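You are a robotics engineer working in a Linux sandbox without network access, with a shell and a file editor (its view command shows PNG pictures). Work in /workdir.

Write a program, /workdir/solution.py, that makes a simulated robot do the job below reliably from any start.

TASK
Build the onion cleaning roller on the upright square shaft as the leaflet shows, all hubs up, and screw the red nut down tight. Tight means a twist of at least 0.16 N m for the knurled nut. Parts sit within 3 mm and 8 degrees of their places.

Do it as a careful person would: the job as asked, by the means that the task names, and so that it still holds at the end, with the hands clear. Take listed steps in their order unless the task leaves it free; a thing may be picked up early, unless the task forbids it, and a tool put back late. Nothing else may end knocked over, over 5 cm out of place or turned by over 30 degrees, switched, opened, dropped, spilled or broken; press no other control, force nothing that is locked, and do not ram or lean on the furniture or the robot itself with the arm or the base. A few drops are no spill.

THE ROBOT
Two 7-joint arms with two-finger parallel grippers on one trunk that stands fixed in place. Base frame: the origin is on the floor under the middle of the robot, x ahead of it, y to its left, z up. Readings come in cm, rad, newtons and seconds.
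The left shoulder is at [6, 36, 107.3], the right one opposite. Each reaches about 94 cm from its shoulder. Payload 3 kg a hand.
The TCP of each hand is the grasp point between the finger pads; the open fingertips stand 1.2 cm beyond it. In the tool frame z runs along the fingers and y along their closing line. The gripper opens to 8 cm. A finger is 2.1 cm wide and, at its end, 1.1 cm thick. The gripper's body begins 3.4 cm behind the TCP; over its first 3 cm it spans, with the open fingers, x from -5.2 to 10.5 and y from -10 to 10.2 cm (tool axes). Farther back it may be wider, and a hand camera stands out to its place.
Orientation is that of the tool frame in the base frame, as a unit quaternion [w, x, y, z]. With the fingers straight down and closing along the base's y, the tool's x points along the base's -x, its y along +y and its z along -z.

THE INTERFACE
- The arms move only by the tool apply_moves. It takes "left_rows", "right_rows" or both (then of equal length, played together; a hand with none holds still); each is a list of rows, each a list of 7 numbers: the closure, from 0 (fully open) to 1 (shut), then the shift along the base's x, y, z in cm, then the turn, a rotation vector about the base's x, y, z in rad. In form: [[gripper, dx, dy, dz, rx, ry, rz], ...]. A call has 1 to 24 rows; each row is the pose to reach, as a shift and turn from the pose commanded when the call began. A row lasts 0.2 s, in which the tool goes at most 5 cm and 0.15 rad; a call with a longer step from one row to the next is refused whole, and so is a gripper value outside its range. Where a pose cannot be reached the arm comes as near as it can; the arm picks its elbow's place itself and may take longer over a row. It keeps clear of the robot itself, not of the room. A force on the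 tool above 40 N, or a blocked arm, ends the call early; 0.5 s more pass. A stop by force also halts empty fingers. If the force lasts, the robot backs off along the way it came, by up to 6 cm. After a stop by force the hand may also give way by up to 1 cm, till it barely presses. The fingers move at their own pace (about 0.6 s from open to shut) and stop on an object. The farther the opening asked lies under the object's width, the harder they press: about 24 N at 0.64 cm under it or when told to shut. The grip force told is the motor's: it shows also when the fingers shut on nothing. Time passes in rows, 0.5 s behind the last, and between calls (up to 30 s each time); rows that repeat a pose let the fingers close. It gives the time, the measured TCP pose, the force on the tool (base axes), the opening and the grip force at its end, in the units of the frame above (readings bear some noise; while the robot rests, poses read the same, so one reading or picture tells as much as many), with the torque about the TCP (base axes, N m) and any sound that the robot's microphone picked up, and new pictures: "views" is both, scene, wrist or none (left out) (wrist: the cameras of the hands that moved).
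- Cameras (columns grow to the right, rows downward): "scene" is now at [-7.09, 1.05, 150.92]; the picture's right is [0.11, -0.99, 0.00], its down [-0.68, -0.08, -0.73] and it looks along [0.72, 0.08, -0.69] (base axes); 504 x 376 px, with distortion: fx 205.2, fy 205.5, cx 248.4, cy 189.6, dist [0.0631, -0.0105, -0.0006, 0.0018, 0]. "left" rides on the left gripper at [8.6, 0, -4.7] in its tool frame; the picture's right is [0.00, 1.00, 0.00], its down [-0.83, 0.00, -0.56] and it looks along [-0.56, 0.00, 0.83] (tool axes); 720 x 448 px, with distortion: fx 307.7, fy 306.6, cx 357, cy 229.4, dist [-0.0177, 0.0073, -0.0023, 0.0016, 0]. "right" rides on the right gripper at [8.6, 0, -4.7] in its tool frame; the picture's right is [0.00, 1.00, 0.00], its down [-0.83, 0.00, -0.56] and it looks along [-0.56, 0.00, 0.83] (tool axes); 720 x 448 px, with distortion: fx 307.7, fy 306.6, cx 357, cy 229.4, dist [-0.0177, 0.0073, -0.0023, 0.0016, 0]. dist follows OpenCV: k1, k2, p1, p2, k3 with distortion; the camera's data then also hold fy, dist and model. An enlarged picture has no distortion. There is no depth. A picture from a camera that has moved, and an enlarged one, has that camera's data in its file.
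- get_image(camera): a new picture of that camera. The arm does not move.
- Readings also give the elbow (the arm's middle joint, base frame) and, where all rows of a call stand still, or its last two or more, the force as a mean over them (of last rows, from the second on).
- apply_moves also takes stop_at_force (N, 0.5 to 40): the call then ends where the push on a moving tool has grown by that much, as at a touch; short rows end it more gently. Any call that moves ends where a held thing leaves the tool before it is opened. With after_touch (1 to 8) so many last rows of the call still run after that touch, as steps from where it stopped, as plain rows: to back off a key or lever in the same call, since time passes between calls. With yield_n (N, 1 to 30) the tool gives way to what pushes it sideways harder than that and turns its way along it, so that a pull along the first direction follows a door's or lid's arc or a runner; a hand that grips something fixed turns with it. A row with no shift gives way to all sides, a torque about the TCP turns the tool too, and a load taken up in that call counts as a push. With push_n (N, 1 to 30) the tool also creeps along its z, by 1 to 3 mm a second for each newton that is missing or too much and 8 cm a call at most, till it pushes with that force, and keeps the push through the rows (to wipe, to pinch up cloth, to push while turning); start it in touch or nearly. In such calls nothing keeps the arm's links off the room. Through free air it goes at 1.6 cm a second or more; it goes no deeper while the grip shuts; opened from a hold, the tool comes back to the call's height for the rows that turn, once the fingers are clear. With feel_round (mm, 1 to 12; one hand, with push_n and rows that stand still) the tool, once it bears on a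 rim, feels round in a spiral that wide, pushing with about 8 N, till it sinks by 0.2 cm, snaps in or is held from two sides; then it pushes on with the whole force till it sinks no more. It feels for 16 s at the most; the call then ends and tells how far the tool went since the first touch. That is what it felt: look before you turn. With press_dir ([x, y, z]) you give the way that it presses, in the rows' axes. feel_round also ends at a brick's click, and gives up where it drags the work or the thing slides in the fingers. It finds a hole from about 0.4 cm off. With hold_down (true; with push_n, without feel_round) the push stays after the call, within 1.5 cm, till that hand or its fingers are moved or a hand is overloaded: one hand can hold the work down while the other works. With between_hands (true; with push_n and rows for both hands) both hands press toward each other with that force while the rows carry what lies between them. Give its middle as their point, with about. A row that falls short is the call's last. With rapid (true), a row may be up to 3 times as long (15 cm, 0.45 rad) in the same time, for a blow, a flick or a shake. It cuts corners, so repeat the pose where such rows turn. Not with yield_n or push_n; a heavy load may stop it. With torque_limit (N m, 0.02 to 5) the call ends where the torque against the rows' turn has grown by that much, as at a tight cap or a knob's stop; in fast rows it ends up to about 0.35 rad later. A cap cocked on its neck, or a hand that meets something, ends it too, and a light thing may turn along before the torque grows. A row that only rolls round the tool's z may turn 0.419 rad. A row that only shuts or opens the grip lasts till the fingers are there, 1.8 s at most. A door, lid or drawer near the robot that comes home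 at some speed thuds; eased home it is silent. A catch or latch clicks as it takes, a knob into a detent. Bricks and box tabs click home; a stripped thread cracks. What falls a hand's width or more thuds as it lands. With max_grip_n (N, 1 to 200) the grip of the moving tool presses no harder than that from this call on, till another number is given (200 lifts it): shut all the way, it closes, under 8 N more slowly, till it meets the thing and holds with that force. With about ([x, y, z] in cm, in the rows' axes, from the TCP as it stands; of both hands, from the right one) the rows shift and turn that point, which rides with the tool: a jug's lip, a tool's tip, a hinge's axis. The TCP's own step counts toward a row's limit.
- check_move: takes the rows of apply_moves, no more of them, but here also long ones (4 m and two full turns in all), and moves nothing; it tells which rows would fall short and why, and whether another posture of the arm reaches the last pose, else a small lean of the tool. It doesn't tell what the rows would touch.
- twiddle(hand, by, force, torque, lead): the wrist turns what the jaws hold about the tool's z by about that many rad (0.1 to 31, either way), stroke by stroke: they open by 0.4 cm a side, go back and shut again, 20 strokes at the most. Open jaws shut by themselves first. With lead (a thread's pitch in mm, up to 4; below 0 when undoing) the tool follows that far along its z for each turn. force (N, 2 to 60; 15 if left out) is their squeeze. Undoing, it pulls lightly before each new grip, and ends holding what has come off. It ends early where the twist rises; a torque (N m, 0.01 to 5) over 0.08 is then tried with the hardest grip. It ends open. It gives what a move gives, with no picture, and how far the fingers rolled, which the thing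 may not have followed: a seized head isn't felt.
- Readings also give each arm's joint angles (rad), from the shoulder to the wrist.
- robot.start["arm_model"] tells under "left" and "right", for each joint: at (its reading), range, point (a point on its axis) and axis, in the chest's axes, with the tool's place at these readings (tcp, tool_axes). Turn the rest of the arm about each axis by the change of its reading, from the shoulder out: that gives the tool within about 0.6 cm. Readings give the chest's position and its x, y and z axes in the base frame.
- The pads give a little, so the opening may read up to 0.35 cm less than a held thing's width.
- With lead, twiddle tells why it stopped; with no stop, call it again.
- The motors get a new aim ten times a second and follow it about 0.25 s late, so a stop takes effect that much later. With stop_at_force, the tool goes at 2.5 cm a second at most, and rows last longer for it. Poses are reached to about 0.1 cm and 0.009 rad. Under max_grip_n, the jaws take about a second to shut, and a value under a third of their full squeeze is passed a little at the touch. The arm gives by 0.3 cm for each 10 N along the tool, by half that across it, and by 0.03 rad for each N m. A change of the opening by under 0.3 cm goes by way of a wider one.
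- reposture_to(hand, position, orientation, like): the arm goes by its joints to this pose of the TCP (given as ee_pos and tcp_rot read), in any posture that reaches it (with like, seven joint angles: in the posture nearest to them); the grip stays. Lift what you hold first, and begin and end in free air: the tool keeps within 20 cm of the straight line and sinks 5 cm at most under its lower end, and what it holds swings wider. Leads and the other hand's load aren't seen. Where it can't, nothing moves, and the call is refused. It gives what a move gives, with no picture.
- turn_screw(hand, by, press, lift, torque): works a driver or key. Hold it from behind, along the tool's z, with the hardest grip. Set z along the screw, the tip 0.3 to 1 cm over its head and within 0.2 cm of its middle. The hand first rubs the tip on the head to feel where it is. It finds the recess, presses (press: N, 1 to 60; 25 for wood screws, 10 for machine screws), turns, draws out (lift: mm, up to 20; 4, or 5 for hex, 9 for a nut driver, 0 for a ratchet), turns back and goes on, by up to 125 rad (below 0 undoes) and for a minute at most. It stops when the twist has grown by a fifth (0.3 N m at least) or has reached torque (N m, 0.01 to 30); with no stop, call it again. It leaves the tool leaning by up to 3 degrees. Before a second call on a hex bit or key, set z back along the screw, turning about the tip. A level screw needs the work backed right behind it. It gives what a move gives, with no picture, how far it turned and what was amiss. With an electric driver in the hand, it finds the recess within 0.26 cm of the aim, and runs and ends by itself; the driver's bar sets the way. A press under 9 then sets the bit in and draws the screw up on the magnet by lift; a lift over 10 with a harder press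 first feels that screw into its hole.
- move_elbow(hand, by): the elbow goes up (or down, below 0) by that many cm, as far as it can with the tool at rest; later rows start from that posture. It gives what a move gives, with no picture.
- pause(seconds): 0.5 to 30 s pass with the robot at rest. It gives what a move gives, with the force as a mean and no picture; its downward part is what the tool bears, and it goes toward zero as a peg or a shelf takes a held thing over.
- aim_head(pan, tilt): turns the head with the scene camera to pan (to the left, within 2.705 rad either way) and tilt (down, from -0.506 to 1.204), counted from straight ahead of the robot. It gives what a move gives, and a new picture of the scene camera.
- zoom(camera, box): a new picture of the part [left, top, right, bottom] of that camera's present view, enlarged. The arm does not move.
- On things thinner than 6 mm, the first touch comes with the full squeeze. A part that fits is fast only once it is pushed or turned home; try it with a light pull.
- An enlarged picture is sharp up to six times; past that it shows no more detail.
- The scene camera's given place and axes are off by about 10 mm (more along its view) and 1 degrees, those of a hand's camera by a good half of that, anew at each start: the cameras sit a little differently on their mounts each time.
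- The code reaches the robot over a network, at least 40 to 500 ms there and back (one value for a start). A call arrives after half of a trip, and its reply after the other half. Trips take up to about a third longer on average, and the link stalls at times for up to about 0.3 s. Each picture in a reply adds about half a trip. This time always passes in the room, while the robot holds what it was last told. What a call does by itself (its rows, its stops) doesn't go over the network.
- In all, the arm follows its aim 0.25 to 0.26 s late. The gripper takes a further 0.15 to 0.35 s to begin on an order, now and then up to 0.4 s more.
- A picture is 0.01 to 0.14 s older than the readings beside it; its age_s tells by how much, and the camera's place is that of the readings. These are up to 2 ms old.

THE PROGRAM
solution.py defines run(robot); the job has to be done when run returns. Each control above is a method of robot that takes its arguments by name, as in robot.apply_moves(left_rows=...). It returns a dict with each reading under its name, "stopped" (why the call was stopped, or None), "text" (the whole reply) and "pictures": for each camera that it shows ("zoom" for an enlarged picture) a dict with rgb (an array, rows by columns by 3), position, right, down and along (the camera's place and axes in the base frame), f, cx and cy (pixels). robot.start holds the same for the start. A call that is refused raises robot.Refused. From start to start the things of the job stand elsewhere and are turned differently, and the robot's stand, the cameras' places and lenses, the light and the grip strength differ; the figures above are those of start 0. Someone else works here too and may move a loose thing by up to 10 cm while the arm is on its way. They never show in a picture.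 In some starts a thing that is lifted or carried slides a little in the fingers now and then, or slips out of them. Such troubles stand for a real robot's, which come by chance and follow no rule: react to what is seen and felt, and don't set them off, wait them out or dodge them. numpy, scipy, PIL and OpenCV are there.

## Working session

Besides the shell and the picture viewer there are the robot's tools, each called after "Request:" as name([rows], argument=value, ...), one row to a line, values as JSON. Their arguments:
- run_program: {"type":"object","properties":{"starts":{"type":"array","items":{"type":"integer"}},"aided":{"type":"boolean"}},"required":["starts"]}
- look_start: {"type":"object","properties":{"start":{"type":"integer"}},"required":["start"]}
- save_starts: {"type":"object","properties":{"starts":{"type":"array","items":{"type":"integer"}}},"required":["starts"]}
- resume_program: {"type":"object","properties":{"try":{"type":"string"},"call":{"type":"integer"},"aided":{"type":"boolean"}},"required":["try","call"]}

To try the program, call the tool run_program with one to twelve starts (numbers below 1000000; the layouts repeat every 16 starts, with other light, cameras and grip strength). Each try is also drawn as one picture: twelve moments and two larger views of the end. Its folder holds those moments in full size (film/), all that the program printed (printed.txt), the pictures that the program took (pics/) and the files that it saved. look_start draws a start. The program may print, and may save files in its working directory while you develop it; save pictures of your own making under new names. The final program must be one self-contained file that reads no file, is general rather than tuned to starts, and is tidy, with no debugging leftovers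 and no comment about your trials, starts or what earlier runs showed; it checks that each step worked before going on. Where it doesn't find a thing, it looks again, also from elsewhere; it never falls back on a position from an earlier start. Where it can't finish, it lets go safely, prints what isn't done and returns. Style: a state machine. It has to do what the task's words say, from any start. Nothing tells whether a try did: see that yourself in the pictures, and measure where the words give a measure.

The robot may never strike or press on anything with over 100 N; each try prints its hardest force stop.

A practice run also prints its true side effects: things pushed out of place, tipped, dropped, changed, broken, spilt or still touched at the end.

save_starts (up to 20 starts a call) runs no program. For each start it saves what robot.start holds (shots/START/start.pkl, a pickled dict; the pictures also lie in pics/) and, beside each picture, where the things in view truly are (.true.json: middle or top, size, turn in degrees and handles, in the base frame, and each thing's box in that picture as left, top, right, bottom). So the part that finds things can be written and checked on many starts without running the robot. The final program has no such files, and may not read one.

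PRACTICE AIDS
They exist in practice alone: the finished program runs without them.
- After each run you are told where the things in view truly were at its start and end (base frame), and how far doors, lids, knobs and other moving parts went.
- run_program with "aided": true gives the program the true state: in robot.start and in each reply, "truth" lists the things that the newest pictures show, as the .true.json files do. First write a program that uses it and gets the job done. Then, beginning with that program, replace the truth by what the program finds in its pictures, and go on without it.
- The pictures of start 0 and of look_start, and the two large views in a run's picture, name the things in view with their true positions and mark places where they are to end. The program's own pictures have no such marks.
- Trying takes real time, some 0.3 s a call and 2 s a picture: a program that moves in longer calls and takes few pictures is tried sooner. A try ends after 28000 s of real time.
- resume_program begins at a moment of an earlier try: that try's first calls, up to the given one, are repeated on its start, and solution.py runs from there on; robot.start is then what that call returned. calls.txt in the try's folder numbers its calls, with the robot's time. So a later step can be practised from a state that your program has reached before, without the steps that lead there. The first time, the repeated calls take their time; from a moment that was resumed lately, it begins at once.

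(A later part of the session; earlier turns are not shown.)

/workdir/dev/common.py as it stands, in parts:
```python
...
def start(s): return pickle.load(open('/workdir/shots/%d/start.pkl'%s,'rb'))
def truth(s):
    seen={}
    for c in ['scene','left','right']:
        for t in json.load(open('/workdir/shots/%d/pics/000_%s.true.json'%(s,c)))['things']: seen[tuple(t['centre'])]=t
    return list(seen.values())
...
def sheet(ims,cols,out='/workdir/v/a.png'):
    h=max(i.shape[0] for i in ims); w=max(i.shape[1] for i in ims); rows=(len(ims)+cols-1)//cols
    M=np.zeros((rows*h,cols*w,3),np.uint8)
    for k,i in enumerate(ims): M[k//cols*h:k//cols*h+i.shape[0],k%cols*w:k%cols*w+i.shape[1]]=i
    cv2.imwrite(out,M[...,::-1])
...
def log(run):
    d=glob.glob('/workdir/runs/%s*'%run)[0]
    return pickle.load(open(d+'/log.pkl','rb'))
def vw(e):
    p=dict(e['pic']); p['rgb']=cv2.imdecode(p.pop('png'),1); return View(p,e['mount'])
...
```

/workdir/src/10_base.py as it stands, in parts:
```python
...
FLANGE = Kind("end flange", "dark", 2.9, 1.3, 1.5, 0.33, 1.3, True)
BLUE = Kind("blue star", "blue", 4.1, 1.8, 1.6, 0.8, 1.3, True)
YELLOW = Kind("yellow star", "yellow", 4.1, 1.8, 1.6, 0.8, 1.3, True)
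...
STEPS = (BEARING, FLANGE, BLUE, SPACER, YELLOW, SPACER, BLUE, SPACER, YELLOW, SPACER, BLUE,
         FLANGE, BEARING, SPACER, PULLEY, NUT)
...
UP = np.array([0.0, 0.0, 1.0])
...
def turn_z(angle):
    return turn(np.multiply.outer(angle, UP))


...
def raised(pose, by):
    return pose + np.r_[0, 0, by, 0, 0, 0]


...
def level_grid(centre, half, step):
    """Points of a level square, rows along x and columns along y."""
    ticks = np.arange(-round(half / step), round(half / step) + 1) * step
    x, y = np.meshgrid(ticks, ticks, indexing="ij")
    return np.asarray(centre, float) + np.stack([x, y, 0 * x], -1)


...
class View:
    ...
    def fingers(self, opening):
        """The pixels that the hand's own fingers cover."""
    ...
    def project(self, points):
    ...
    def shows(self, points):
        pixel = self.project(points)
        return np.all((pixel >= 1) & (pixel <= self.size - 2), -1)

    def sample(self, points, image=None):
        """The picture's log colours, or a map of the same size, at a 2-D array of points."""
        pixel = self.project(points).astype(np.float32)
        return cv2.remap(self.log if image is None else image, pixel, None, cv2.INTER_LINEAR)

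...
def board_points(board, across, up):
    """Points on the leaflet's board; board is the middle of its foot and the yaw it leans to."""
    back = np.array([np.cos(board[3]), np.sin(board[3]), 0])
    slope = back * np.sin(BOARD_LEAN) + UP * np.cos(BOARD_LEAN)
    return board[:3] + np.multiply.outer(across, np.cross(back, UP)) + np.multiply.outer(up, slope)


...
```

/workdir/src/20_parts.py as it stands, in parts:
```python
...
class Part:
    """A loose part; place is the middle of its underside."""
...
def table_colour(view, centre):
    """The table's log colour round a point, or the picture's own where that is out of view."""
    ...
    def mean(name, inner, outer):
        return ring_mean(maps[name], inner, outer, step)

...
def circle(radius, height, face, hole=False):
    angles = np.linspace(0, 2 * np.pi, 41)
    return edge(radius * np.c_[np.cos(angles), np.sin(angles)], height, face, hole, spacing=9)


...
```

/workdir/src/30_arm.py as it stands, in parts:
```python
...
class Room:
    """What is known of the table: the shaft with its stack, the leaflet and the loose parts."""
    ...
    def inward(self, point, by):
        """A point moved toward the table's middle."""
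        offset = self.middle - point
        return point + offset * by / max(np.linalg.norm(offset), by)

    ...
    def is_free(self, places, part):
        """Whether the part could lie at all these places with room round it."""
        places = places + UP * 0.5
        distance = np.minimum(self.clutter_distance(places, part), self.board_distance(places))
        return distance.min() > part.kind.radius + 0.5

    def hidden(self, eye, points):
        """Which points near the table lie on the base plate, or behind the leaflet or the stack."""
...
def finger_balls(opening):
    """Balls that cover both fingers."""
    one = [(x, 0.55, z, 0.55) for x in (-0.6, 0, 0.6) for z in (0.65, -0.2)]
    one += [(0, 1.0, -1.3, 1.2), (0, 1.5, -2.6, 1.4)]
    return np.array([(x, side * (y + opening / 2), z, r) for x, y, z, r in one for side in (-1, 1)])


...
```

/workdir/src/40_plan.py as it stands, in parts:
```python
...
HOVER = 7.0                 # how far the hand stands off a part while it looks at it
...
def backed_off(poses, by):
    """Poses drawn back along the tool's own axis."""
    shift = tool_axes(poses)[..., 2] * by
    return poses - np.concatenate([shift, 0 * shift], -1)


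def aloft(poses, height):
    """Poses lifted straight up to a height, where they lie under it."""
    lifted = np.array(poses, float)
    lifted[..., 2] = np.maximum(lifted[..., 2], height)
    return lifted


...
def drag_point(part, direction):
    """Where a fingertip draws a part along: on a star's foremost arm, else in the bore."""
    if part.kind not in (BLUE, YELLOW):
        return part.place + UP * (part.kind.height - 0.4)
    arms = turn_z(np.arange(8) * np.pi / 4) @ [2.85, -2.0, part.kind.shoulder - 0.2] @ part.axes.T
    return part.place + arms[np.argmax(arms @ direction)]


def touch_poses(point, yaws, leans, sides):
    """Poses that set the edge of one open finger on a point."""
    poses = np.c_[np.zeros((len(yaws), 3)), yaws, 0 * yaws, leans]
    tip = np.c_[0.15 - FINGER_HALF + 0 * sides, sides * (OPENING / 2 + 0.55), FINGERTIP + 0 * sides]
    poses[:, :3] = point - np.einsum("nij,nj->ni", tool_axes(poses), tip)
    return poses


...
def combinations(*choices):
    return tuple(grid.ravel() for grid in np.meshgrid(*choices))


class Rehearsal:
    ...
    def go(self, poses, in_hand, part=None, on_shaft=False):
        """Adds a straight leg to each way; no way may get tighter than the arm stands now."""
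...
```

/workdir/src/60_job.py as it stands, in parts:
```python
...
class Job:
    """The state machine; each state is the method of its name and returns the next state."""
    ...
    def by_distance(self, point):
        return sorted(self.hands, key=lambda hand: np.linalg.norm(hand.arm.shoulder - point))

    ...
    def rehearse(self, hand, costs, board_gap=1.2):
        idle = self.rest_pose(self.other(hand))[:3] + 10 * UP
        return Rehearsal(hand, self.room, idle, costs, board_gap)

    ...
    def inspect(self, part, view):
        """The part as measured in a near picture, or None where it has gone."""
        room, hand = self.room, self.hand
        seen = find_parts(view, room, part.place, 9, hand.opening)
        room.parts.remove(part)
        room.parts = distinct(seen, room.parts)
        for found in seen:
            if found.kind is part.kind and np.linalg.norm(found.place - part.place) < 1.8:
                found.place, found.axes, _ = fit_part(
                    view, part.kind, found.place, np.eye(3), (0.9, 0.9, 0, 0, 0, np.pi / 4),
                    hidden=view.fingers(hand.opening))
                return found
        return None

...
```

View /workdir/runs/012_start8/film.png

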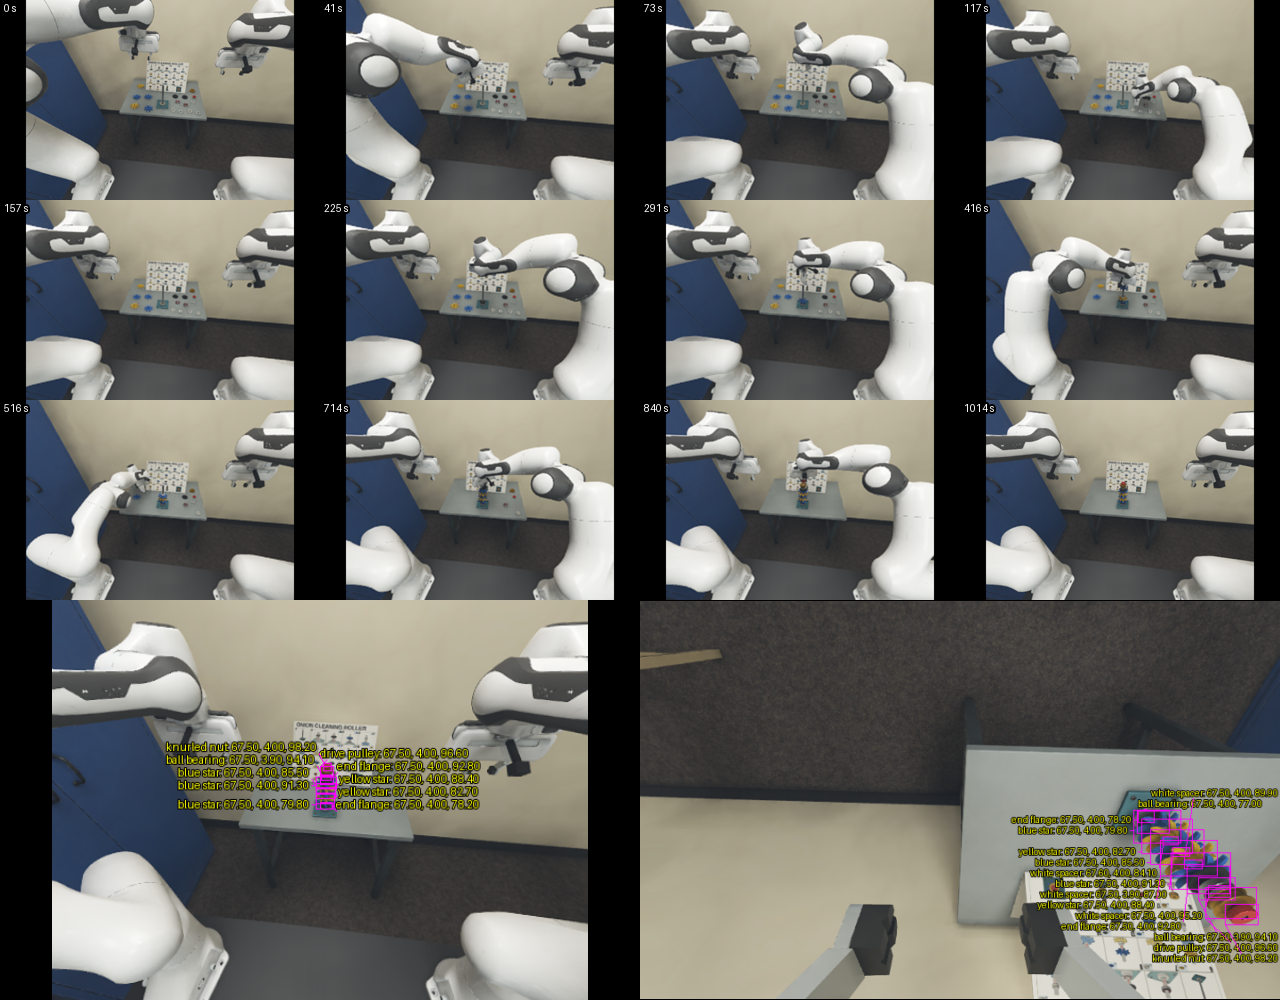

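```bash
cd /workdir && L=runs/012_start8/log.txt; awk '$2>=103 && $2<=130' $L | cut -c1-250; echo ....; awk '$2>=454 && $2<=490' $L | cut -c1-230; echo ....; awk '$2>=633 && $2<=691' $L | grep -v "   move" | cut -c1-330
```

```text
  42  103.0    move right 12 {} [74.0, -12.76, 107.19] e [ 0.04  0.03 -0.12 -0.07  0.05 -0.17] F [-0.3, 0.1, 0.4] w 7.99 q [ 0.39  0.69  0.16  1.11 -0.67  1.56 -1.18]  
  43  103.0   parts [('ball', 68.8, -17.5, 1.11), ('ball', 72.2, -10.2, 1.07), ('knurled', 80.5, -26.8, 1.0), ('drive', 90.7, -25.9, 1.0), ('end', 80.2, -17.5, 1.0), ('end', 80.5, -8.2, 1.0), ('white', 61.1, -6.1, 0.92), ('white', 61.3, -20.8, 0.92),
  43  103.0   find_board [86.5   3.25 74.    6.24] 1.4
  43  103.0 APPROACH 0 ball bearing
  43  103.0    plan 79 / 294 (1.5, array([ 72.03, -10.2 ,  75.39,   1.33,   0.  ,   0.  ]))
  44  111.1    move right 18 {} [72.15, -10.11, 82.42] e [ 0.14  0.09  0.01  0.03 -0.13  0.17] F [-0.7, 0.3, -0.5] w 5.58 q [ 0.18  0.82  0.23  1.51 -0.23  0.83 -0.83]  
  45  111.1   parts [('ball', 72.0, -10.3, 1.17), ('ball', 68.7, -17.5, 1.11), ('end', 79.4, -17.5, 1.0), ('end', 79.5, -8.8, 0.99)] 0.2
  45  111.1   fit ball bearing place [ 72.06 -10.34  74.  ] moved [0.04 0.01 0.  ] turn [0. 0. 0.] score 0.76 1.6
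  45  111.1 GRIP 0 ball bearing
  46  114.9    move right 5 {} [72.04, -10.24, 77.83] e [0.01 0.11 0.01 0.05 0.01 0.2 ] F [-0.5, 0.6, -0.1] w 5.58 q [ 0.19  0.9   0.22  1.49 -0.25  0.77 -0.83]  
  47  117.2    move right 8 {'stop_at_force': 6} [72.07, -10.32, 75.42] e [0.04 0.04 0.   0.05 0.01 0.23] F [0.5, 0.1, -0.7] w 5.58 q [ 0.2   0.95  0.21  1.47 -0.26  0.74 -0.83]  
  48  118.5    move right 1 {} [72.07, -10.32, 75.43] e [0.04 0.04 0.01 0.05 0.01 0.23] F [0.9, 0.4, 0.2] w 4.05 q [ 0.2   0.95  0.21  1.47 -0.26  0.74 -0.83]  
  49  120.0    move right 4 {} [71.87, -10.3, 78.99] e [-0.16  0.07  0.08  0.05  0.01  0.28] F [0.7, 0.1, -0.7] w 4.05 q [ 0.19  0.88  0.22  1.51 -0.24  0.78 -0.83]  
  49  120.0 CARRY 0 ball bearing
  49  120.0    plan 14 / 19 (0.81, array([67.52,  3.97, 95.83,  1.72,  0.  ,  0.  ]))
  50  122.7    move right 17 {} [71.9, -10.07, 104.2] e [0. 0. 0. 0. 0. 0.] F [0.6, 0.3, -1.0] w 0.02 q [ 0.15  0.55  0.29  1.38 -0.15  1.24 -0.89] stopped in row 10 (right hand): the held thing left the tool; the commanded pose is now the measured o
  50  122.7 CARRY 0 ball bearing
  51  124.0    move right 1 {} [71.92, -9.99, 104.32] e [ 0.02  0.08  0.12 -0.11 -0.23  0.16] F [-0.3, -0.2, 0.4] w 5.57 q [ 0.15  0.55  0.29  1.38 -0.16  1.24 -0.89]  
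  51  124.0 CHECK 0 ball bearing
  52  125.5    move right 4 {} [71.93, -9.9, 105.49] e [ 0.03  0.17  0.15 -0.11 -0.23  0.16] F [0.3, -0.5, -0.2] w 5.57 q [ 0.16  0.55  0.3   1.35 -0.15  1.27 -0.89]  
  52  125.5    plan 19 / 25 (1.5, array([ 67.52,   3.96, 105.4 ,   1.35,   0.  ,   0.  ]))
  53  127.7    move right 7 {} [67.51, 4.14, 105.43] e [ 0.01  0.27  0.12 -0.16 -0.23 -0.  ] F [0.7, 0.2, 0.1] w 5.57 q [ 0.36  0.66  0.33  1.19 -0.21  1.33 -0.67]  
  54  127.7   fit ball bearing place [67.52  4.01 77.28] moved [0.   0.06 0.68] turn [0. 0. 0.] score 0.16 1.2
  54  127.7   colour 0.0
  55  127.7   fit ball bearing place [67.93  3.47 96.34] moved [ 0.41 -0.49 -0.76] turn [-7.26  8.59  0.  ] score 0.21 1.3
  55  127.7 SURVEY 0 ball bearing
  55  127.7    plan 100 / 150 (1.5, array([ 65.47, -18.5 , 107.31,   1.35,   0.  ,   0.6 ]))
....
 187  454.2    move right 6 {} [67.57, 3.68, 105.51] e [ 0.07 -0.05  0.2  -0.35 -0.28  0.01] F [0.6, -0.3, 0.8] w 4.42 q [ 0.32  0.65  0.37  1.21 -0.22  1.32 -0.06]  
 188  454.2   fit white spacer place [67.46  3.91 86.36] moved [-0.06 -0.05 -0.34] turn [0. 0. 0.] score 0.57 0.8
 188  454.2   colour 1.0
 188  454.2 APPROACH 8 yellow star
 188  454.2    plan 1 / 294 (0.21, array([93.17, 31.06, 76.59,  2.51,  0.  ,  0.75]))
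 189  459.7    move right 15 {} [43.99, -35.87, 116.16] e [-0.09  0.21 -0.14 -0.25  0.31  0.09] F [0.2, -0.1, 0.7] w 4.42 q [-0.09 -0.57  0.07  2.39  0.04  1.32 -0.07]  
 190  464.4    move left 20 {} [80.3, 34.4, 106.96] e [0.28 0.17 0.47 0.12 0.12 0.08] F [-0.3, -0.4, 0.2] w 4.64 q [ 0.04  0.53 -0.18  1.43  0.75  1.1   1.58]  
 191  468.1    move left 15 {} [89.37, 34.01, 81.76] e [ 0.3   0.22  0.38  0.    0.31 -0.15] F [0.6, 0.0, -0.5] w 4.64 q [ 0.02  1.08 -0.01  1.18  1.1   0.47  1.61]  
 192  468.1   parts [('yellow', 94.0, 31.0, 0.89)] 0.2
 192  468.1   fit yellow star place [94.03 30.88 73.99] moved [ 0.   -0.14  0.  ] turn [ 0.    0.   13.54] score 0.83 2.1
 192  468.1 GRIP 8 yellow star
 193  472.5    move left 5 {} [92.41, 32.25, 78.31] e [ 0.21  0.31  0.3  -0.04  0.32 -0.07] F [0.1, 0.5, -0.6] w 4.64 q [ 0.05  1.32 -0.06  0.86  1.02  0.52  1.77]  
 194  474.9    move left 8 {'stop_at_force': 6} [93.75, 31.08, 76.65] e [ 0.22  0.13  0.39 -0.08  0.23 -0.07] F [-0.2, -1.1, -0.4] w 4.64 q [ 0.06  1.52 -0.11  0.54  0.93  0.59  1.93]  
 195  476.8    move left 1 {} [93.74, 31.07, 76.64] e [ 0.21  0.12  0.38 -0.05  0.33 -0.08] F [-0.1, -0.3, 0.5] w 3.08 q [ 0.06  1.52 -0.11  0.55  0.93  0.59  1.93]  
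 196  478.4    move left 4 {} [91.95, 32.39, 78.99] e [ 0.35  0.04  0.19 -0.06  0.33 -0.1 ] F [-0.5, -0.1, -1.1] w 3.08 q [ 0.07  1.27 -0.1   0.93  1.1   0.53  1.72]  
 196  478.4 CARRY 8 yellow star
 196  478.4    plan 0 / 4 None
 196  478.4 SET_DOWN 8 yellow star
 197  483.5    move left 22 {} [92.34, 32.12, 78.34] e [ 0.14  0.2   0.32  0.03  0.31 -0.06] F [-0.8, -0.4, -0.7] w 3.08 q [ 0.08  1.31 -0.12  0.87  1.09  0.54  1.75]  
 198  486.2    move left 10 {'stop_at_force': 4} [93.75, 31.08, 76.64] e [ 0.22  0.14  0.38  0.04  0.31 -0.07] F [0.0, 0.6, -0.5] w 3.08 q [ 0.08  1.53 -0.17  0.54  1.    0.6   1.93]  
 199  487.5    move left 1 {} [93.75, 31.09, 76.64] e [ 0.22  0.15  0.38  0.04  0.31 -0.07] F [0.5, 0.3, -0.4] w 4.56 q [ 0.08  1.53 -0.17  0.54  1.    0.6   1.93]  
 200  489.4    move left 5 {} [89.69, 33.65, 81.75] e [ 0.01 -0.09  0.38  0.15  0.28 -0.04] F [-0.5, -0.5, 0.1] w 4.56 q [ 0.06  1.1  -0.08  1.16  1.16  0.5   1.62]  
 200  489.4 APPROACH 8 yellow star
 200  489.4    plan 0 / 294 None
 200  489.4    plan 0 / 294 None
 200  489.4 DRAG 8 yellow star
 200  489.4    plan 3 / 150 (0.18, array([91.32, 34.51, 99.3 ,  2.21,  0.  ,  0.6 ]))
....
 254  633.2   fit blue star place [67.42  3.94 90.32] moved [-0.06 -0.02 -0.37] turn [ 0.    0.   -0.33] score 0.56 1.9
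 254  633.2   colour 1.0
 254  633.2 APPROACH 11 end flange
 254  633.2    plan 100 / 294 (1.5, array([ 78.71, -18.59,  75.73,   0.33,   0.  ,   0.  ]))
 257  644.7   parts [('end', 79.3, -17.8, 0.7)] 0.2
 257  644.7   fit end flange place [ 80.08 -17.54  74.  ] moved [0.77 0.31 0.  ] turn [ 0.    0.   -9.71] score 0.70 1.7
 257  644.7 APPROACH 11 end flange
 257  644.7    plan 75 / 294 (1.5, array([ 80.08, -17.54,  75.73,   0.33,   0.  ,   0.  ]))
 259  649.3   parts [] 0.2
 259  649.3 APPROACH 11 end flange
 259  649.3 SURVEY 11 end flange
 259  649.3    plan 76 / 150 (1.5, array([ 70.16, -16.82, 107.31,   3.03,   0.  ,   0.6 ]))
 262  658.6   parts [('ball', 68.8, -17.5, 1.16), ('drive', 90.6, -25.9, 1.0), ('knurled', 80.5, -26.8, 1.0), ('end', 80.1, -17.5, 1.0), ('white', 60.0, -27.4, 0.92)] 1.4
 264  667.7    plan 85 / 150 (1.5, array([ 75.22,  29.04, 107.31,   1.82,   0.  ,   0.6 ]))
 266  673.0   parts [] 1.3
 266  673.0    plan 28 / 150 (1.5, array([ 75.75,   8.19, 107.31,   1.52,   0.  ,   0.6 ]))
 268  677.5   parts [('ball', 68.8, -17.5, 1.2), ('end', 80.0, -17.1, 1.0)] 1.4
 268  677.5   find_board [86.5   2.5  73.99  6.24] 1.4
 268  677.5 APPROACH 11 end flange
 268  677.5    plan 65 / 294 (1.5, array([ 80.01, -17.06,  75.72,   0.63,   0.  ,   0.  ]))
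 271  690.7   parts [('end', 79.6, -18.0, 0.7)] 0.2
 271  690.7   fit end flange place [ 80.08 -17.54  74.  ] moved [0.52 0.42 0.  ] turn [ 0.    0.   -9.83] score 0.71 1.7
 271  690.7 GRIP 11 end flange
```

```bash
cd /workdir && L=runs/012_start8/log.txt; awk '$2>=832' $L | cut -c1-420; grep -c . $L; grep "stopped in" $L | cut -c1-330
```

```text
 333  832.1    move right 4 {} [80.68, -26.77, 79.29] e [-0.02  0.21 -0.03  0.16 -0.53  0.06] F [0.5, -0.6, -0.2] w 3.03 q [-0.24  1.1   0.55  1.2  -0.6   0.99 -2.57]  
 333  832.1 CARRY 15 knurled nut
 333  832.1    plan 14 / 19 (1.0, array([67.52,  3.96, 96.09,  3.35,  0.  ,  0.  ]))
 334  837.3    move right 22 {} [67.42, 4.01, 102.37] e [-0.16  0.27 -0.32  0.27 -0.18  0.17] F [0.6, -0.5, -0.2] w 3.03 q [ 0.06  0.79  0.81  1.24 -0.56  1.33 -2.52]  
 335  837.3   fit knurled nut place [ 67.5    3.94 100.68] moved [ 0.05 -0.05  0.27] turn [-0.22  0.41 -0.  ] score 0.56 0.8
 335  837.3    plan 14 / 19 (0.99, array([67.46,  4.  , 96.07,  3.35, -0.  ,  0.01]))
 335  837.3 SET_NUT 15 knurled nut
 336  840.0    move right 4 {} [67.39, 3.92, 101.5] e [-0.14  0.14 -0.2   0.2  -0.31  0.17] F [-0.4, 0.1, -1.2] w 3.03 q [ 0.05  0.79  0.8   1.27 -0.57  1.3  -2.51]  
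 337  842.9    move right 20 {'stop_at_force': 3} [67.43, 4.04, 100.53] e [-0.1   0.26  0.    0.2  -0.31  0.17] F [-1.2, 0.2, -0.1] w 3.03 q [ 0.05  0.8   0.8   1.27 -0.57  1.28 -2.5 ] stopped in row 11 (right hand): the force on the tool changed by as much as was asked; the commanded pose now lies on the row's line, as far along as the tool got 
 338  847.0    move right 5 {'push_n': 6, 'press_dir': [0, 0, -1], 'feel_round': 4} [67.62, 4.02, 99.9] e [0. 0. 0. 0. 0. 0.] F [0.8, -0.2, 0.5] w 3.03 q [ 0.06  0.81  0.79  1.27 -0.57  1.28 -2.51] stopped in row 5 (right hand): it sank and bears again, or is held from two sides; the commanded pose is now the measured one 
 338  847.0 TIGHTEN 15 knurled nut
 339  915.7    twiddle {'hand': 'right', 'by': 31, 'lead': 1.25, 'torque': 0.26} None t: 915.7 | fingers rolled: 20.246 | strokes: 7
 340  980.4    twiddle {'hand': 'right', 'by': 31, 'lead': 1.25, 'torque': 0.26} None t: 980.4 | fingers rolled: 15.708 | strokes: 6
 341 1005.9    twiddle {'hand': 'right', 'by': 31, 'lead': 1.25, 'torque': 0.26} the twist at the wrist rose to the torque asked for t: 1005.9 | fingers rolled: 1.518 | strokes: 3 | stopped: the twist at the wrist rose to the torque asked for
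 342 1007.4    move right 1 {} [67.52, 4.08, 99.02] e [-0.01  0.    0.    0.    0.    0.  ] F [0.1, -0.2, 0.2] w 4.63 q [ 0.38  0.69  0.28  1.28 -0.19  1.2  -0.57]  
 342 1007.4 CHECK 15 knurled nut
 343 1009.0    move right 5 {} [67.41, 3.93, 105.45] e [-0.12 -0.15  0.05  0.    0.    0.  ] F [0.8, -0.6, -0.7] w 4.63 q [ 0.38  0.65  0.29  1.19 -0.18  1.34 -0.58]  
 344 1009.0   fit knurled nut place [67.49  3.9  97.4 ] moved [-0.02 -0.06 -0.3 ] turn [0. 0. 0.] score 0.66 0.9
 344 1009.0   colour 1.0
 345 1013.9    move right 15 {} [44.02, -36.05, 116.15] e [-0.04 -0.1  -0.23  0.   -0.   -0.06] F [0.8, 0.3, 0.5] w 4.63 q [-0.02 -0.57  0.02  2.39  0.01  1.32 -0.05]  
590
  50  122.7    move right 17 {} [71.9, -10.07, 104.2] e [0. 0. 0. 0. 0. 0.] F [0.6, 0.3, -1.0] w 0.02 q [ 0.15  0.55  0.29  1.38 -0.15  1.24 -0.89] stopped in row 10 (right hand): the held thing left the tool; the commanded pose is now the measured one thud
 121  298.0    move right 14 {'stop_at_force': 8} [67.55, 3.87, 98.21] e [-0.08  0.09  0.   -0.14 -0.23 -0.22] F [-1.9, -0.6, 0.8] w 2.89 q [ 0.31  0.7   0.37  1.32 -0.26  1.16 -0.95] stopped in row 8 (right hand): the force on the tool changed by as much as was asked; the commanded pose now lies on the row's line, as far along 
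 152  372.7    move right 14 {'stop_at_force': 8} [67.55, 3.98, 98.48] e [-0.07  0.1   0.   -0.24 -0.42  0.11] F [-0.5, -0.7, 0.3] w 2.82 q [ 0.31  0.69  0.36  1.32 -0.23  1.16 -0.35] stopped in row 7 (right hand): the force on the tool changed by as much as was asked; the commanded pose now lies on the row's line, as far along 
 153  373.9    move right 10 {'stop_at_force': 8} [67.53, 4.01, 98.49] e [-0.09  0.13  0.   -0.24 -0.42  0.11] F [0.3, 0.3, 0.0] w 2.82 q [ 0.31  0.69  0.36  1.32 -0.23  1.16 -0.35] stopped in row 3 (right hand): the force on the tool changed by as much as was asked; the commanded pose now lies on the row's line, as far along as
 154  375.2    move right 10 {'stop_at_force': 8} [67.52, 4.0, 98.46] e [-0.1   0.12  0.   -0.24 -0.42  0.11] F [0.2, 0.1, 0.1] w 2.82 q [ 0.31  0.69  0.36  1.32 -0.23  1.16 -0.35] stopped in row 3 (right hand): the force on the tool changed by as much as was asked; the commanded pose now lies on the row's line, as far along as 
 208  518.2    move left 8 {'stop_at_force': 3} [87.01, 27.14, 76.26] e [ 0.29  0.25 -0.    0.16  0.27 -0.08] F [0.7, 0.6, 0.2] w 8.0 q [ 0.2   1.32 -0.28  0.79  0.65  0.96  1.8 ] stopped in row 7 (left hand): the force on the tool changed by as much as was asked; the commanded pose now lies on the row's line, as far along as th
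 337  842.9    move right 20 {'stop_at_force': 3} [67.43, 4.04, 100.53] e [-0.1   0.26  0.    0.2  -0.31  0.17] F [-1.2, 0.2, -0.1] w 3.03 q [ 0.05  0.8   0.8   1.27 -0.57  1.28 -2.5 ] stopped in row 11 (right hand): the force on the tool changed by as much as was asked; the commanded pose now lies on the row's line, as far alon
 338  847.0    move right 5 {'push_n': 6, 'press_dir': [0, 0, -1], 'feel_round': 4} [67.62, 4.02, 99.9] e [0. 0. 0. 0. 0. 0.] F [0.8, -0.2, 0.5] w 3.03 q [ 0.06  0.81  0.79  1.27 -0.57  1.28 -2.51] stopped in row 5 (right hand): it sank and bears again, or is held from two sides; the commanded pose is now the measured one 
```

```bash
cd /workdir/dev && cat > t17.py <<'E'
from common import *
run=sys.argv[1]; ns=eval(sys.argv[2])
ims=[]
for e in log(run):
    if e['f']=='find_parts' and e['n'] in ns:
        v=vw(e); im=v.picture['rgb'].copy()
        for k,p,s in e['out']:
            u=v.project(p+UP*1.2); cv2.circle(im,(int(u[0]),int(u[1])),4,(0,255,0),-1); cv2.putText(im,'%s %.2f'%(k.split()[0],s),(int(u[0])+6,int(u[1])),0,.45,(0,255,0),1)
        m=v.fingers(e['opening']); im[m]=im[m]//2+np.array([60,0,60],'u1')
        cv2.putText(im,str(e['n']),(5,20),0,.7,(255,0,0),2); ims.append(im)
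sheet(ims,2)
E
python3 t17.py 012_start8 "(45,257,259,271)"; awk '$2>=127 && $2<=162' ../runs/012_start8/log.txt | grep -v "   move" | cut -c1-600
```

```text
  54  127.7   fit ball bearing place [67.52  4.01 77.28] moved [0.   0.06 0.68] turn [0. 0. 0.] score 0.16 1.2
  54  127.7   colour 0.0
  55  127.7   fit ball bearing place [67.93  3.47 96.34] moved [ 0.41 -0.49 -0.76] turn [-7.26  8.59  0.  ] score 0.21 1.3
  55  127.7 SURVEY 0 ball bearing
  55  127.7    plan 100 / 150 (1.5, array([ 65.47, -18.5 , 107.31,   1.35,   0.  ,   0.6 ]))
  57  133.6   parts [('ball', 71.2, -10.2, 1.17), ('ball', 68.8, -17.5, 1.17), ('end', 80.1, -8.4, 1.0), ('knurled', 80.5, -26.7, 1.0), ('drive', 90.4, -25.9, 1.0), ('end', 79.8, -17.8, 1.0), ('white', 73.2, -24.4, 0.92), ('white', 61.3, -20.8, 0.92), ('white', 61.0, -6.1, 0.91), ('white', 60.0, -12.6, 0.91), ('white', 59.8, -27.4, 0.91)] 1.5
  58  139.6    plan 97 / 150 (1.5, array([ 66.84,  35.56, 107.31,   1.51,   0.  ,   0.6 ]))
  60  144.4   parts [('blue', 76.6, 19.5, 0.94), ('blue', 61.2, 16.6, 0.93), ('blue', 75.3, 30.9, 0.93), ('yellow', 63.0, 30.0, 0.92), ('yellow', 93.4, 30.9, 0.87)] 1.4
  60  144.4    plan 80 / 150 (1.5, array([ 67.11,   8.3 , 107.31,   1.21,   0.  ,   0.6 ]))
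  62  149.1   parts [('ball', 71.2, -10.2, 1.2), ('ball', 68.7, -17.4, 1.2), ('end', 79.8, -17.0, 1.0), ('end', 79.9, -7.7, 1.0), ('blue', 76.8, 19.2, 0.93), ('blue', 61.2, 16.3, 0.93), ('yellow', 62.8, 29.7, 0.92), ('white', 59.8, -12.5, 0.92), ('white', 61.2, -20.9, 0.91), ('white', 61.0, -6.0, 0.91)] 1.5
  62  149.1   find_board [86.75  3.   73.99  6.24] 1.3
  62  149.1 APPROACH 0 ball bearing
  62  149.1    plan 129 / 294 (1.5, array([ 71.22, -10.21,  75.39,   0.5 ,   0.  ,   0.  ]))
  65  161.8   parts [('ball', 68.7, -17.4, 1.18), ('ball', 71.1, -10.2, 1.14), ('end', 78.7, -17.3, 1.0), ('end', 78.9, -8.6, 0.99)] 0.2
  65  161.8   fit ball bearing place [ 71.14 -10.21  74.  ] moved [0.07 0.   0.  ] turn [0. 0. 0.] score 0.82 1.6
  65  161.8 GRIP 0 ball bearing
```

View /workdir/v/a.png

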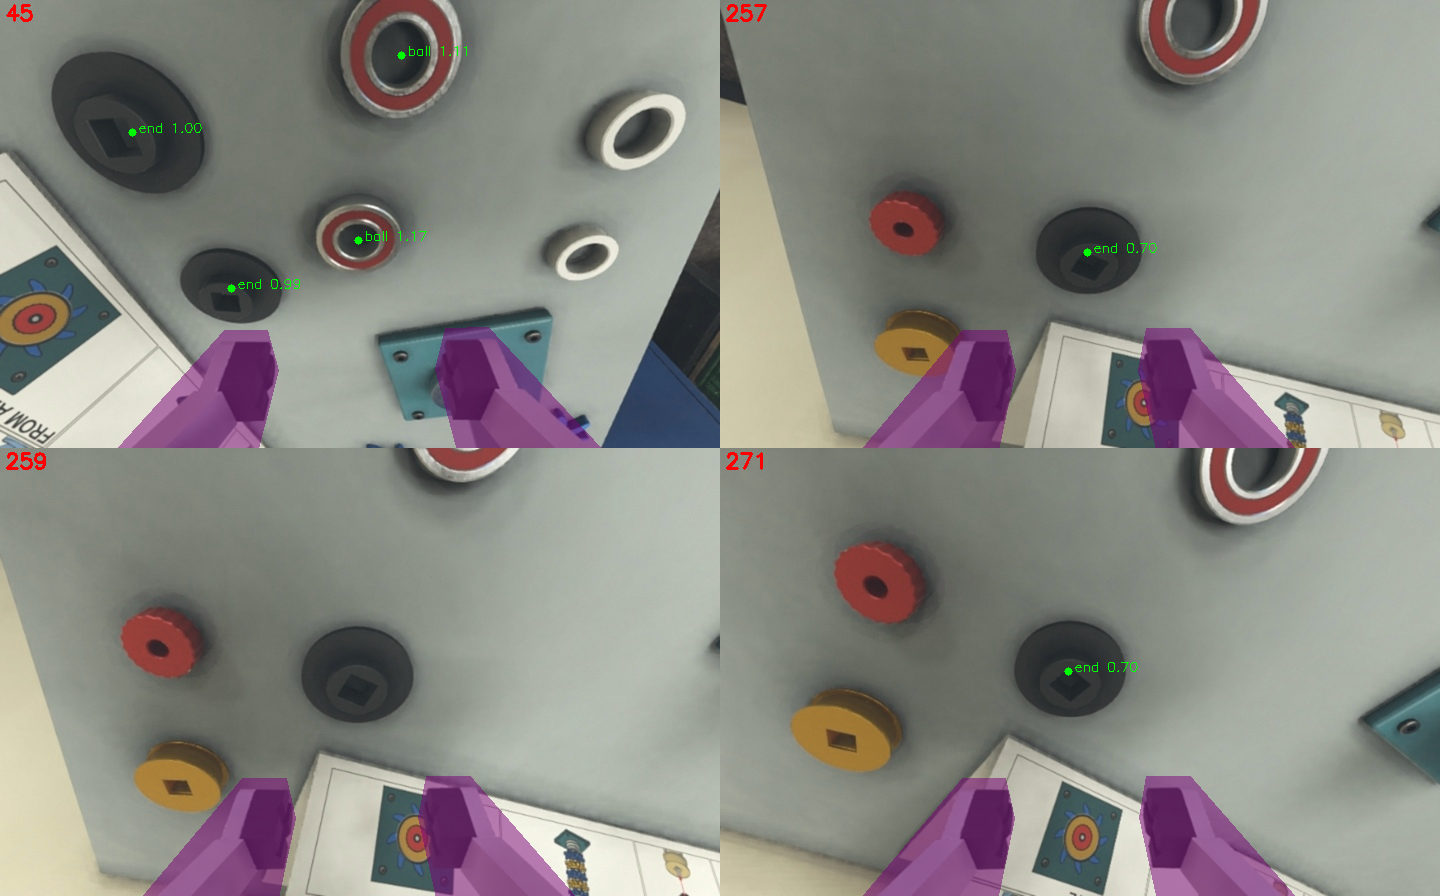

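```bash
cd /workdir/dev && cat > t18.py <<'E'
from common import *
for run in ('012_start8','010_start1','008_start0'):
  for e in log(run):
    if e['f']=='find_parts' and e['state']!='survey':
        v=vw(e); room=Room(e['foot'],e['board']); room.yaw=e['yaw']; room.stack=e['stack']; room.stack_radius=e['stack_radius']
        c=e['args'][0]
        a=table_colour(v,room.inward(c,5))
        pts=level_grid(room.inward(c,5),13,.5); ok=v.shows(pts)&~room.hidden(v.place,pts)
        col=v.sample(pts)[ok]; b=np.median(col[col.mean(1)>=np.percentile(col.mean(1),40)],0)
        pts=level_grid(c,7,.5); ok=v.shows(pts)&~room.hidden(v.place,pts)
        col=v.sample(pts)[ok]; d=np.median(col[col.mean(1)>=np.percentile(col.mean(1),40)],0)
        s=''
        if STEPS[e['step']] is FLANGE:
            g=level_grid(c+UP*.4,6,.15); f=v.sample(g).mean(-1); r=np.linalg.norm((g-c)[...,:2],axis=-1)
            s='flange %s ring %s'%(np.percentile(f[r<2],(10,50,90)),np.percentile(f[(r>3.5)&(r<4.2)],(10,50,90)))
        print(run,e['n'],STEPS[e['step']].name,a,b,d,s)
E
python3 t18.py
```

```text
012_start8 45 ball bearing [5.05 5.08 5.03] [5.09 5.12 5.07] [5.01 5.05 4.99] 
012_start8 65 ball bearing [5.   5.03 4.99] [5.   5.04 4.99] [4.95 4.98 4.91] 
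012_start8 79 end flange [5.03 5.07 5.01] [4.99 5.03 4.97] [4.88 4.91 4.86] flange [3.8  4.07 4.62] ring [4.   4.76 4.85]
012_start8 81 end flange [5.2  5.23 5.16] [5.03 5.08 5.02] [4.94 4.97 4.91] flange [3.89 4.16 4.28] ring [4.81 4.86 4.91]
012_start8 97 blue star [4.76 4.81 4.8 ] [4.74 4.79 4.76] [4.66 4.7  4.66] 
012_start8 112 white spacer [5.08 5.12 5.06] [5.06 5.1  5.04] [4.93 4.96 4.9 ] 
012_start8 128 yellow star [4.89 4.94 4.92] [4.87 4.91 4.88] [4.7  4.74 4.67] 
012_start8 143 white spacer [5.07 5.1  5.04] [5.11 5.14 5.08] [4.98 5.02 4.96] 
012_start8 161 blue star [4.83 4.88 4.84] [4.79 4.84 4.8 ] [4.65 4.69 4.66] 
012_start8 176 white spacer [5.19 5.22 5.17] [5.17 5.2  5.14] [4.99 5.03 4.96] 
012_start8 192 yellow star [4.86 4.9  4.85] [4.85 4.88 4.83] [4.81 4.85 4.72] 
012_start8 202 yellow star [4.98 5.02 4.98] [4.93 4.97 4.91] [4.9  4.93 4.84] 
012_start8 212 yellow star [4.91 4.95 4.93] [4.92 4.93 4.89] [4.74 4.77 4.65] 
012_start8 227 white spacer [5.27 5.3  5.25] [5.23 5.26 5.21] [4.99 5.02 4.96] 
012_start8 242 blue star [4.72 4.76 4.74] [4.71 4.75 4.72] [4.59 4.64 4.61] 
012_start8 257 end flange [5.16 5.2  5.15] [5.13 5.16 5.11] [4.89 4.93 4.88] flange [3.91 4.07 4.57] ring [4.11 4.73 4.93]
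012_start8 259 end flange [5.24 5.28 5.23] [5.2  5.23 5.18] [4.97 5.   4.95] flange [3.95 4.09 4.24] ring [4.75 4.84 4.99]
012_start8 271 end flange [5.18 5.22 5.17] [5.17 5.21 5.15] [4.96 4.99 4.93] flange [3.88 4.09 4.19] ring [4.66 4.84 4.96]
012_start8 285 ball bearing [5.14 5.18 5.12] [5.14 5.17 5.12] [4.98 5.02 4.95] 
012_start8 299 white spacer [5.11 5.14 5.07] [5.09 5.12 5.06] [4.91 4.94 4.88] 
012_start8 314 drive pulley [5.06 5.06 4.99] [5.09 5.1  5.01] [5.02 5.05 4.95] 
012_start8 329 knurled nut [5.17 5.21 5.15] [5.16 5.19 5.14] [5.   5.03 4.97] 
010_start1 49 ball bearing [4.73 4.76 4.77] [4.71 4.74 4.75] [4.62 4.65 4.65] 
010_start1 64 ball bearing [4.8  4.84 4.84] [4.76 4.79 4.81] [4.62 4.66 4.65] 
010_start1 81 ball bearing [4.86 4.89 4.91] [4.82 4.85 4.87] [4.69 4.72 4.72] 
010_start1 97 end flange [4.87 4.91 4.93] [4.79 4.83 4.85] [4.69 4.73 4.73] flange [3.68 3.91 4.31] ring [4.06 4.54 4.7 ]
010_start1 99 end flange [4.92 4.95 4.96] [4.79 4.83 4.85] [4.69 4.73 4.74] flange [3.67 3.89 4.02] ring [4.49 4.62 4.71]
010_start1 115 blue star [4.86 4.91 4.94] [4.85 4.9  4.92] [4.73 4.77 4.79] 
010_start1 130 white spacer [4.94 4.98 4.99] [4.89 4.93 4.94] [4.74 4.78 4.79] 
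010_start1 145 yellow star [4.92 4.97 5.12] [4.91 4.96 5.02] [4.78 4.82 4.8 ] 
010_start1 162 white spacer [4.97 5.01 5.02] [4.96 4.99 4.99] [4.81 4.85 4.86] 
010_start1 177 blue star [4.95 5.   5.02] [4.92 4.97 4.99] [4.8  4.84 4.85] 
010_start1 192 white spacer [5.05 5.08 5.09] [5.02 5.06 5.06] [4.83 4.86 4.87] 
010_start1 208 yellow star [4.73 4.76 4.75] [4.7  4.73 4.73] [4.58 4.62 4.61] 
010_start1 223 white spacer [5.05 5.08 5.09] [5.04 5.07 5.07] [4.86 4.9  4.9 ] 
010_start1 240 blue star [5.05 5.1  5.12] [5.   5.04 5.07] [4.73 4.77 4.78] 
010_start1 242 blue star [5.02 5.07 5.09] [4.98 5.02 5.04] [4.72 4.76 4.77] 
010_start1 258 end flange [4.98 5.02 5.02] [4.84 4.88 4.89] [4.71 4.75 4.76] flange [3.87 3.99 4.2 ] ring [4.49 4.61 4.73]
010_start1 260 end flange [5.04 5.07 5.07] [4.9  4.93 4.94] [4.78 4.81 4.81] flange [3.89 4.07 4.22] ring [4.59 4.69 4.82]
010_start1 276 ball bearing [4.96 4.99 4.98] [4.96 4.99 4.99] [4.8  4.83 4.84] 
010_start1 290 white spacer [5.   5.03 5.04] [4.99 5.02 5.03] [4.81 4.85 4.86] 
010_start1 304 drive pulley [4.93 4.96 4.96] [4.93 4.94 4.93] [4.84 4.88 4.83] 
010_start1 318 knurled nut [4.96 5.   5.01] [4.95 4.98 4.99] [4.8  4.83 4.84] 
008_start0 42 ball bearing [5.04 5.08 5.06] [5.03 5.07 5.05] [4.89 4.92 4.89] 
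008_start0 58 end flange [4.97 5.   4.99] [4.97 5.   4.99] [4.91 4.94 4.92] flange [3.79 3.98 4.1 ] ring [4.29 4.83 4.91]
008_start0 60 end flange [5.02 5.06 5.04] [4.99 5.02 5.01] [4.91 4.95 4.93] flange [3.78 3.99 4.13] ring [4.81 4.85 4.91]
008_start0 77 blue star [4.65 4.78 4.85] [4.64 4.77 4.83] [4.6  4.73 4.78] 
008_start0 94 white spacer [5.08 5.11 5.09] [5.07 5.1  5.08] [5.01 5.05 5.02] 
008_start0 100 white spacer [5.12 5.16 5.14] [5.11 5.14 5.12] [5.05 5.09 5.06] 
008_start0 102 white spacer [5.08 5.11 5.09] [5.08 5.11 5.09] [5.   5.04 5.01] 
008_start0 119 yellow star [4.92 5.05 5.1 ] [4.88 5.01 5.05] [4.7  4.83 4.85] 
008_start0 136 white spacer [5.01 5.05 5.03] [5.03 5.07 5.05] [4.97 5.01 4.98] 
008_start0 142 white spacer [5.05 5.09 5.08] [5.06 5.1  5.08] [5.01 5.05 5.02] 
008_start0 160 blue star [4.68 4.83 4.89] [4.66 4.8  4.85] [4.57 4.7  4.75] 
008_start0 177 white spacer [5.12 5.15 5.13] [5.12 5.15 5.12] [5.02 5.06 5.03] 
008_start0 195 yellow star [4.93 5.05 5.1 ] [4.94 5.07 5.09] [4.89 5.01 5.02] 
008_start0 212 white spacer [5.15 5.18 5.16] [5.14 5.17 5.15] [5.   5.04 5.01] 
008_start0 229 blue star [4.73 4.86 4.91] [4.71 4.84 4.89] [4.61 4.74 4.79] 
008_start0 231 blue star [4.7  4.83 4.88] [4.68 4.81 4.85] [4.57 4.7  4.76] 
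008_start0 248 end flange [5.1  5.14 5.12] [5.08 5.12 5.1 ] [4.92 4.96 4.93] flange [3.9  4.13 4.81] ring [4.05 4.84 4.97]
008_start0 250 end flange [5.17 5.2  5.19] [5.15 5.19 5.17] [4.94 4.98 4.95] flange [3.86 4.08 4.21] ring [4.77 4.89 5.  ]
008_start0 266 ball bearing [5.   5.03 5.01] [5.01 5.04 5.02] [4.89 4.92 4.88] 
008_start0 282 white spacer [5.1  5.13 5.11] [5.09 5.13 5.1 ] [4.95 4.98 4.95] 
008_start0 299 drive pulley [5.02 5.04 5.  ] [5.   5.02 4.99] [4.88 4.91 4.88] 
008_start0 315 knurled nut [5.18 5.21 5.19] [5.18 5.21 5.19] [5.1  5.13 5.11] 
```

```bash
cd /workdir/dev && cat > t19.py <<'E'
from common import *
L=pickle.load(open('/workdir/dev/layouts.pkl','rb'))
class R: pass
s,kind,xy,step=(14,YELLOW,(92.8,-43.6),8)
r=R(); r.start=start(s); job=Job(r); P,B=L[s]; P=P.copy(); P[2]=74; B=B.copy(); B[2]=74
room=job.room=Room(P,B)
job.step=step; room.stack=job.seat; room.stack_radius=4.1
t=[t for t in truth(s) if t['centre'][0]==92.8][0]
p=Part(kind,np.r_[xy,74.],axes=turn_z(np.radians(t['yaw']))); room.parts=[p,Part(BLUE,np.r_[91.9,-25.3,74])]
for t in truth(s): print(t['name'],t['centre'])
print(board_points(B,-21,0),board_points(B,21,0),B)
h=job.by_distance(p.place)[0]; fingers=finger_balls(8)
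inward=room.inward(p.place,1)-p.place
yaws, leans, sides = combinations(h.yaws(0.1), (0.2, 0.3, 0.4, 0.5, 0.6, 0.7), (-1, 1))
for distance, angle in zip(*combinations((8, 5), (0, 0.35, -0.35, 0.7, -0.7, 1.05, -1.05,-1.4))):
    shift = turn_z(angle) @ inward * distance
    free=room.is_free(p.place + np.outer((0.3, 0.65, 1), shift), p)
    poses = touch_poses(drag_point(p, shift), yaws, leans, sides)
    re = job.rehearse(h, leans, board_gap=0.3); n=[]
    hov=backed_off(raised(poses, 1), HOVER)
    for pose,pp in ((aloft(hov,104.4),None),(hov,None),(raised(poses, 1),p), (poses,p), (poses + np.r_[shift, 0, 0, 0],p)):
        re.go(pose, fingers, pp); n.append(len(re.alive))
    print(distance,angle,shift,free,drag_point(p,shift)-p.place,n)
E
python3 t19.py
```

```text
ball bearing [62.8, -30.9, 74.6]
end flange [54.2, -25.4, 74.6]
blue star [77.7, -13.8, 74.9]
white spacer [54.5, -15.1, 74.5]
yellow star [90.2, -11.4, 74.9]
white spacer [48.1, -10.7, 74.5]
blue star [91.9, -25.3, 74.9]
white spacer [40.9, -8.5, 74.5]
yellow star [92.8, -43.6, 74.9]
white spacer [31.8, -10.9, 74.5]
blue star [80.9, -28.7, 74.9]
end flange [44.2, -27.2, 74.6]
ball bearing [44.0, -17.8, 74.6]
white spacer [37.4, -17.7, 74.5]
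drive pulley [33.9, -38.4, 74.8]
knurled nut [36.0, -25.7, 74.8]
[ 86.44 -38.65  74.  ] [ 44.56 -35.35  74.  ] [ 65.5  -37.    74.     4.63]
8 0.0 [-6.81  4.2   0.  ] False [-2.88  1.95  0.6 ] [153, 36, 2, 0, 0]
5 0.0 [-4.26  2.62  0.  ] False [-2.88  1.95  0.6 ] [153, 36, 2, 0, 0]
8 0.35 [-7.84  1.61  0.  ] False [-2.88  1.95  0.6 ] [153, 36, 2, 0, 0]
5 0.35 [-4.9  1.   0. ] False [-2.88  1.95  0.6 ] [153, 36, 2, 0, 0]
8 -0.35 [-4.96  6.28  0.  ] False [-2.88  1.95  0.6 ] [153, 36, 2, 0, 0]
5 -0.35 [-3.1   3.92  0.  ] False [-2.88  1.95  0.6 ] [153, 36, 2, 0, 0]
8 0.7 [-7.91 -1.18  0.  ] False [-3.42 -0.66  0.6 ] [144, 12, 0, 0, 0]
5 0.7 [-4.95 -0.74  0.  ] False [-3.42 -0.66  0.6 ] [144, 12, 0, 0, 0]
8 -0.7 [-2.51  7.6   0.  ] True [-0.66  3.42  0.6 ] [121, 45, 3, 2, 0]
5 -0.7 [-1.57  4.75  0.  ] True [-0.66  3.42  0.6 ] [121, 45, 3, 2, 0]
8 1.05 [-7.03 -3.82  0.  ] True [-3.42 -0.66  0.6 ] [144, 12, 0, 0, 0]
5 1.05 [-4.39 -2.39  0.  ] True [-3.42 -0.66  0.6 ] [144, 12, 0, 0, 0]
8 -1.05 [0.25 8.   0.  ] True [-0.66  3.42  0.6 ] [121, 45, 3, 2, 0]
5 -1.05 [0.16 5.   0.  ] True [-0.66  3.42  0.6 ] [121, 45, 3, 2, 0]
8 -1.4 [2.98 7.43 0.  ] True [1.95 2.88 0.6 ] [73, 25, 0, 0, 0]
5 -1.4 [1.86 4.64 0.  ] True [1.95 2.88 0.6 ] [73, 25, 0, 0, 0]
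```

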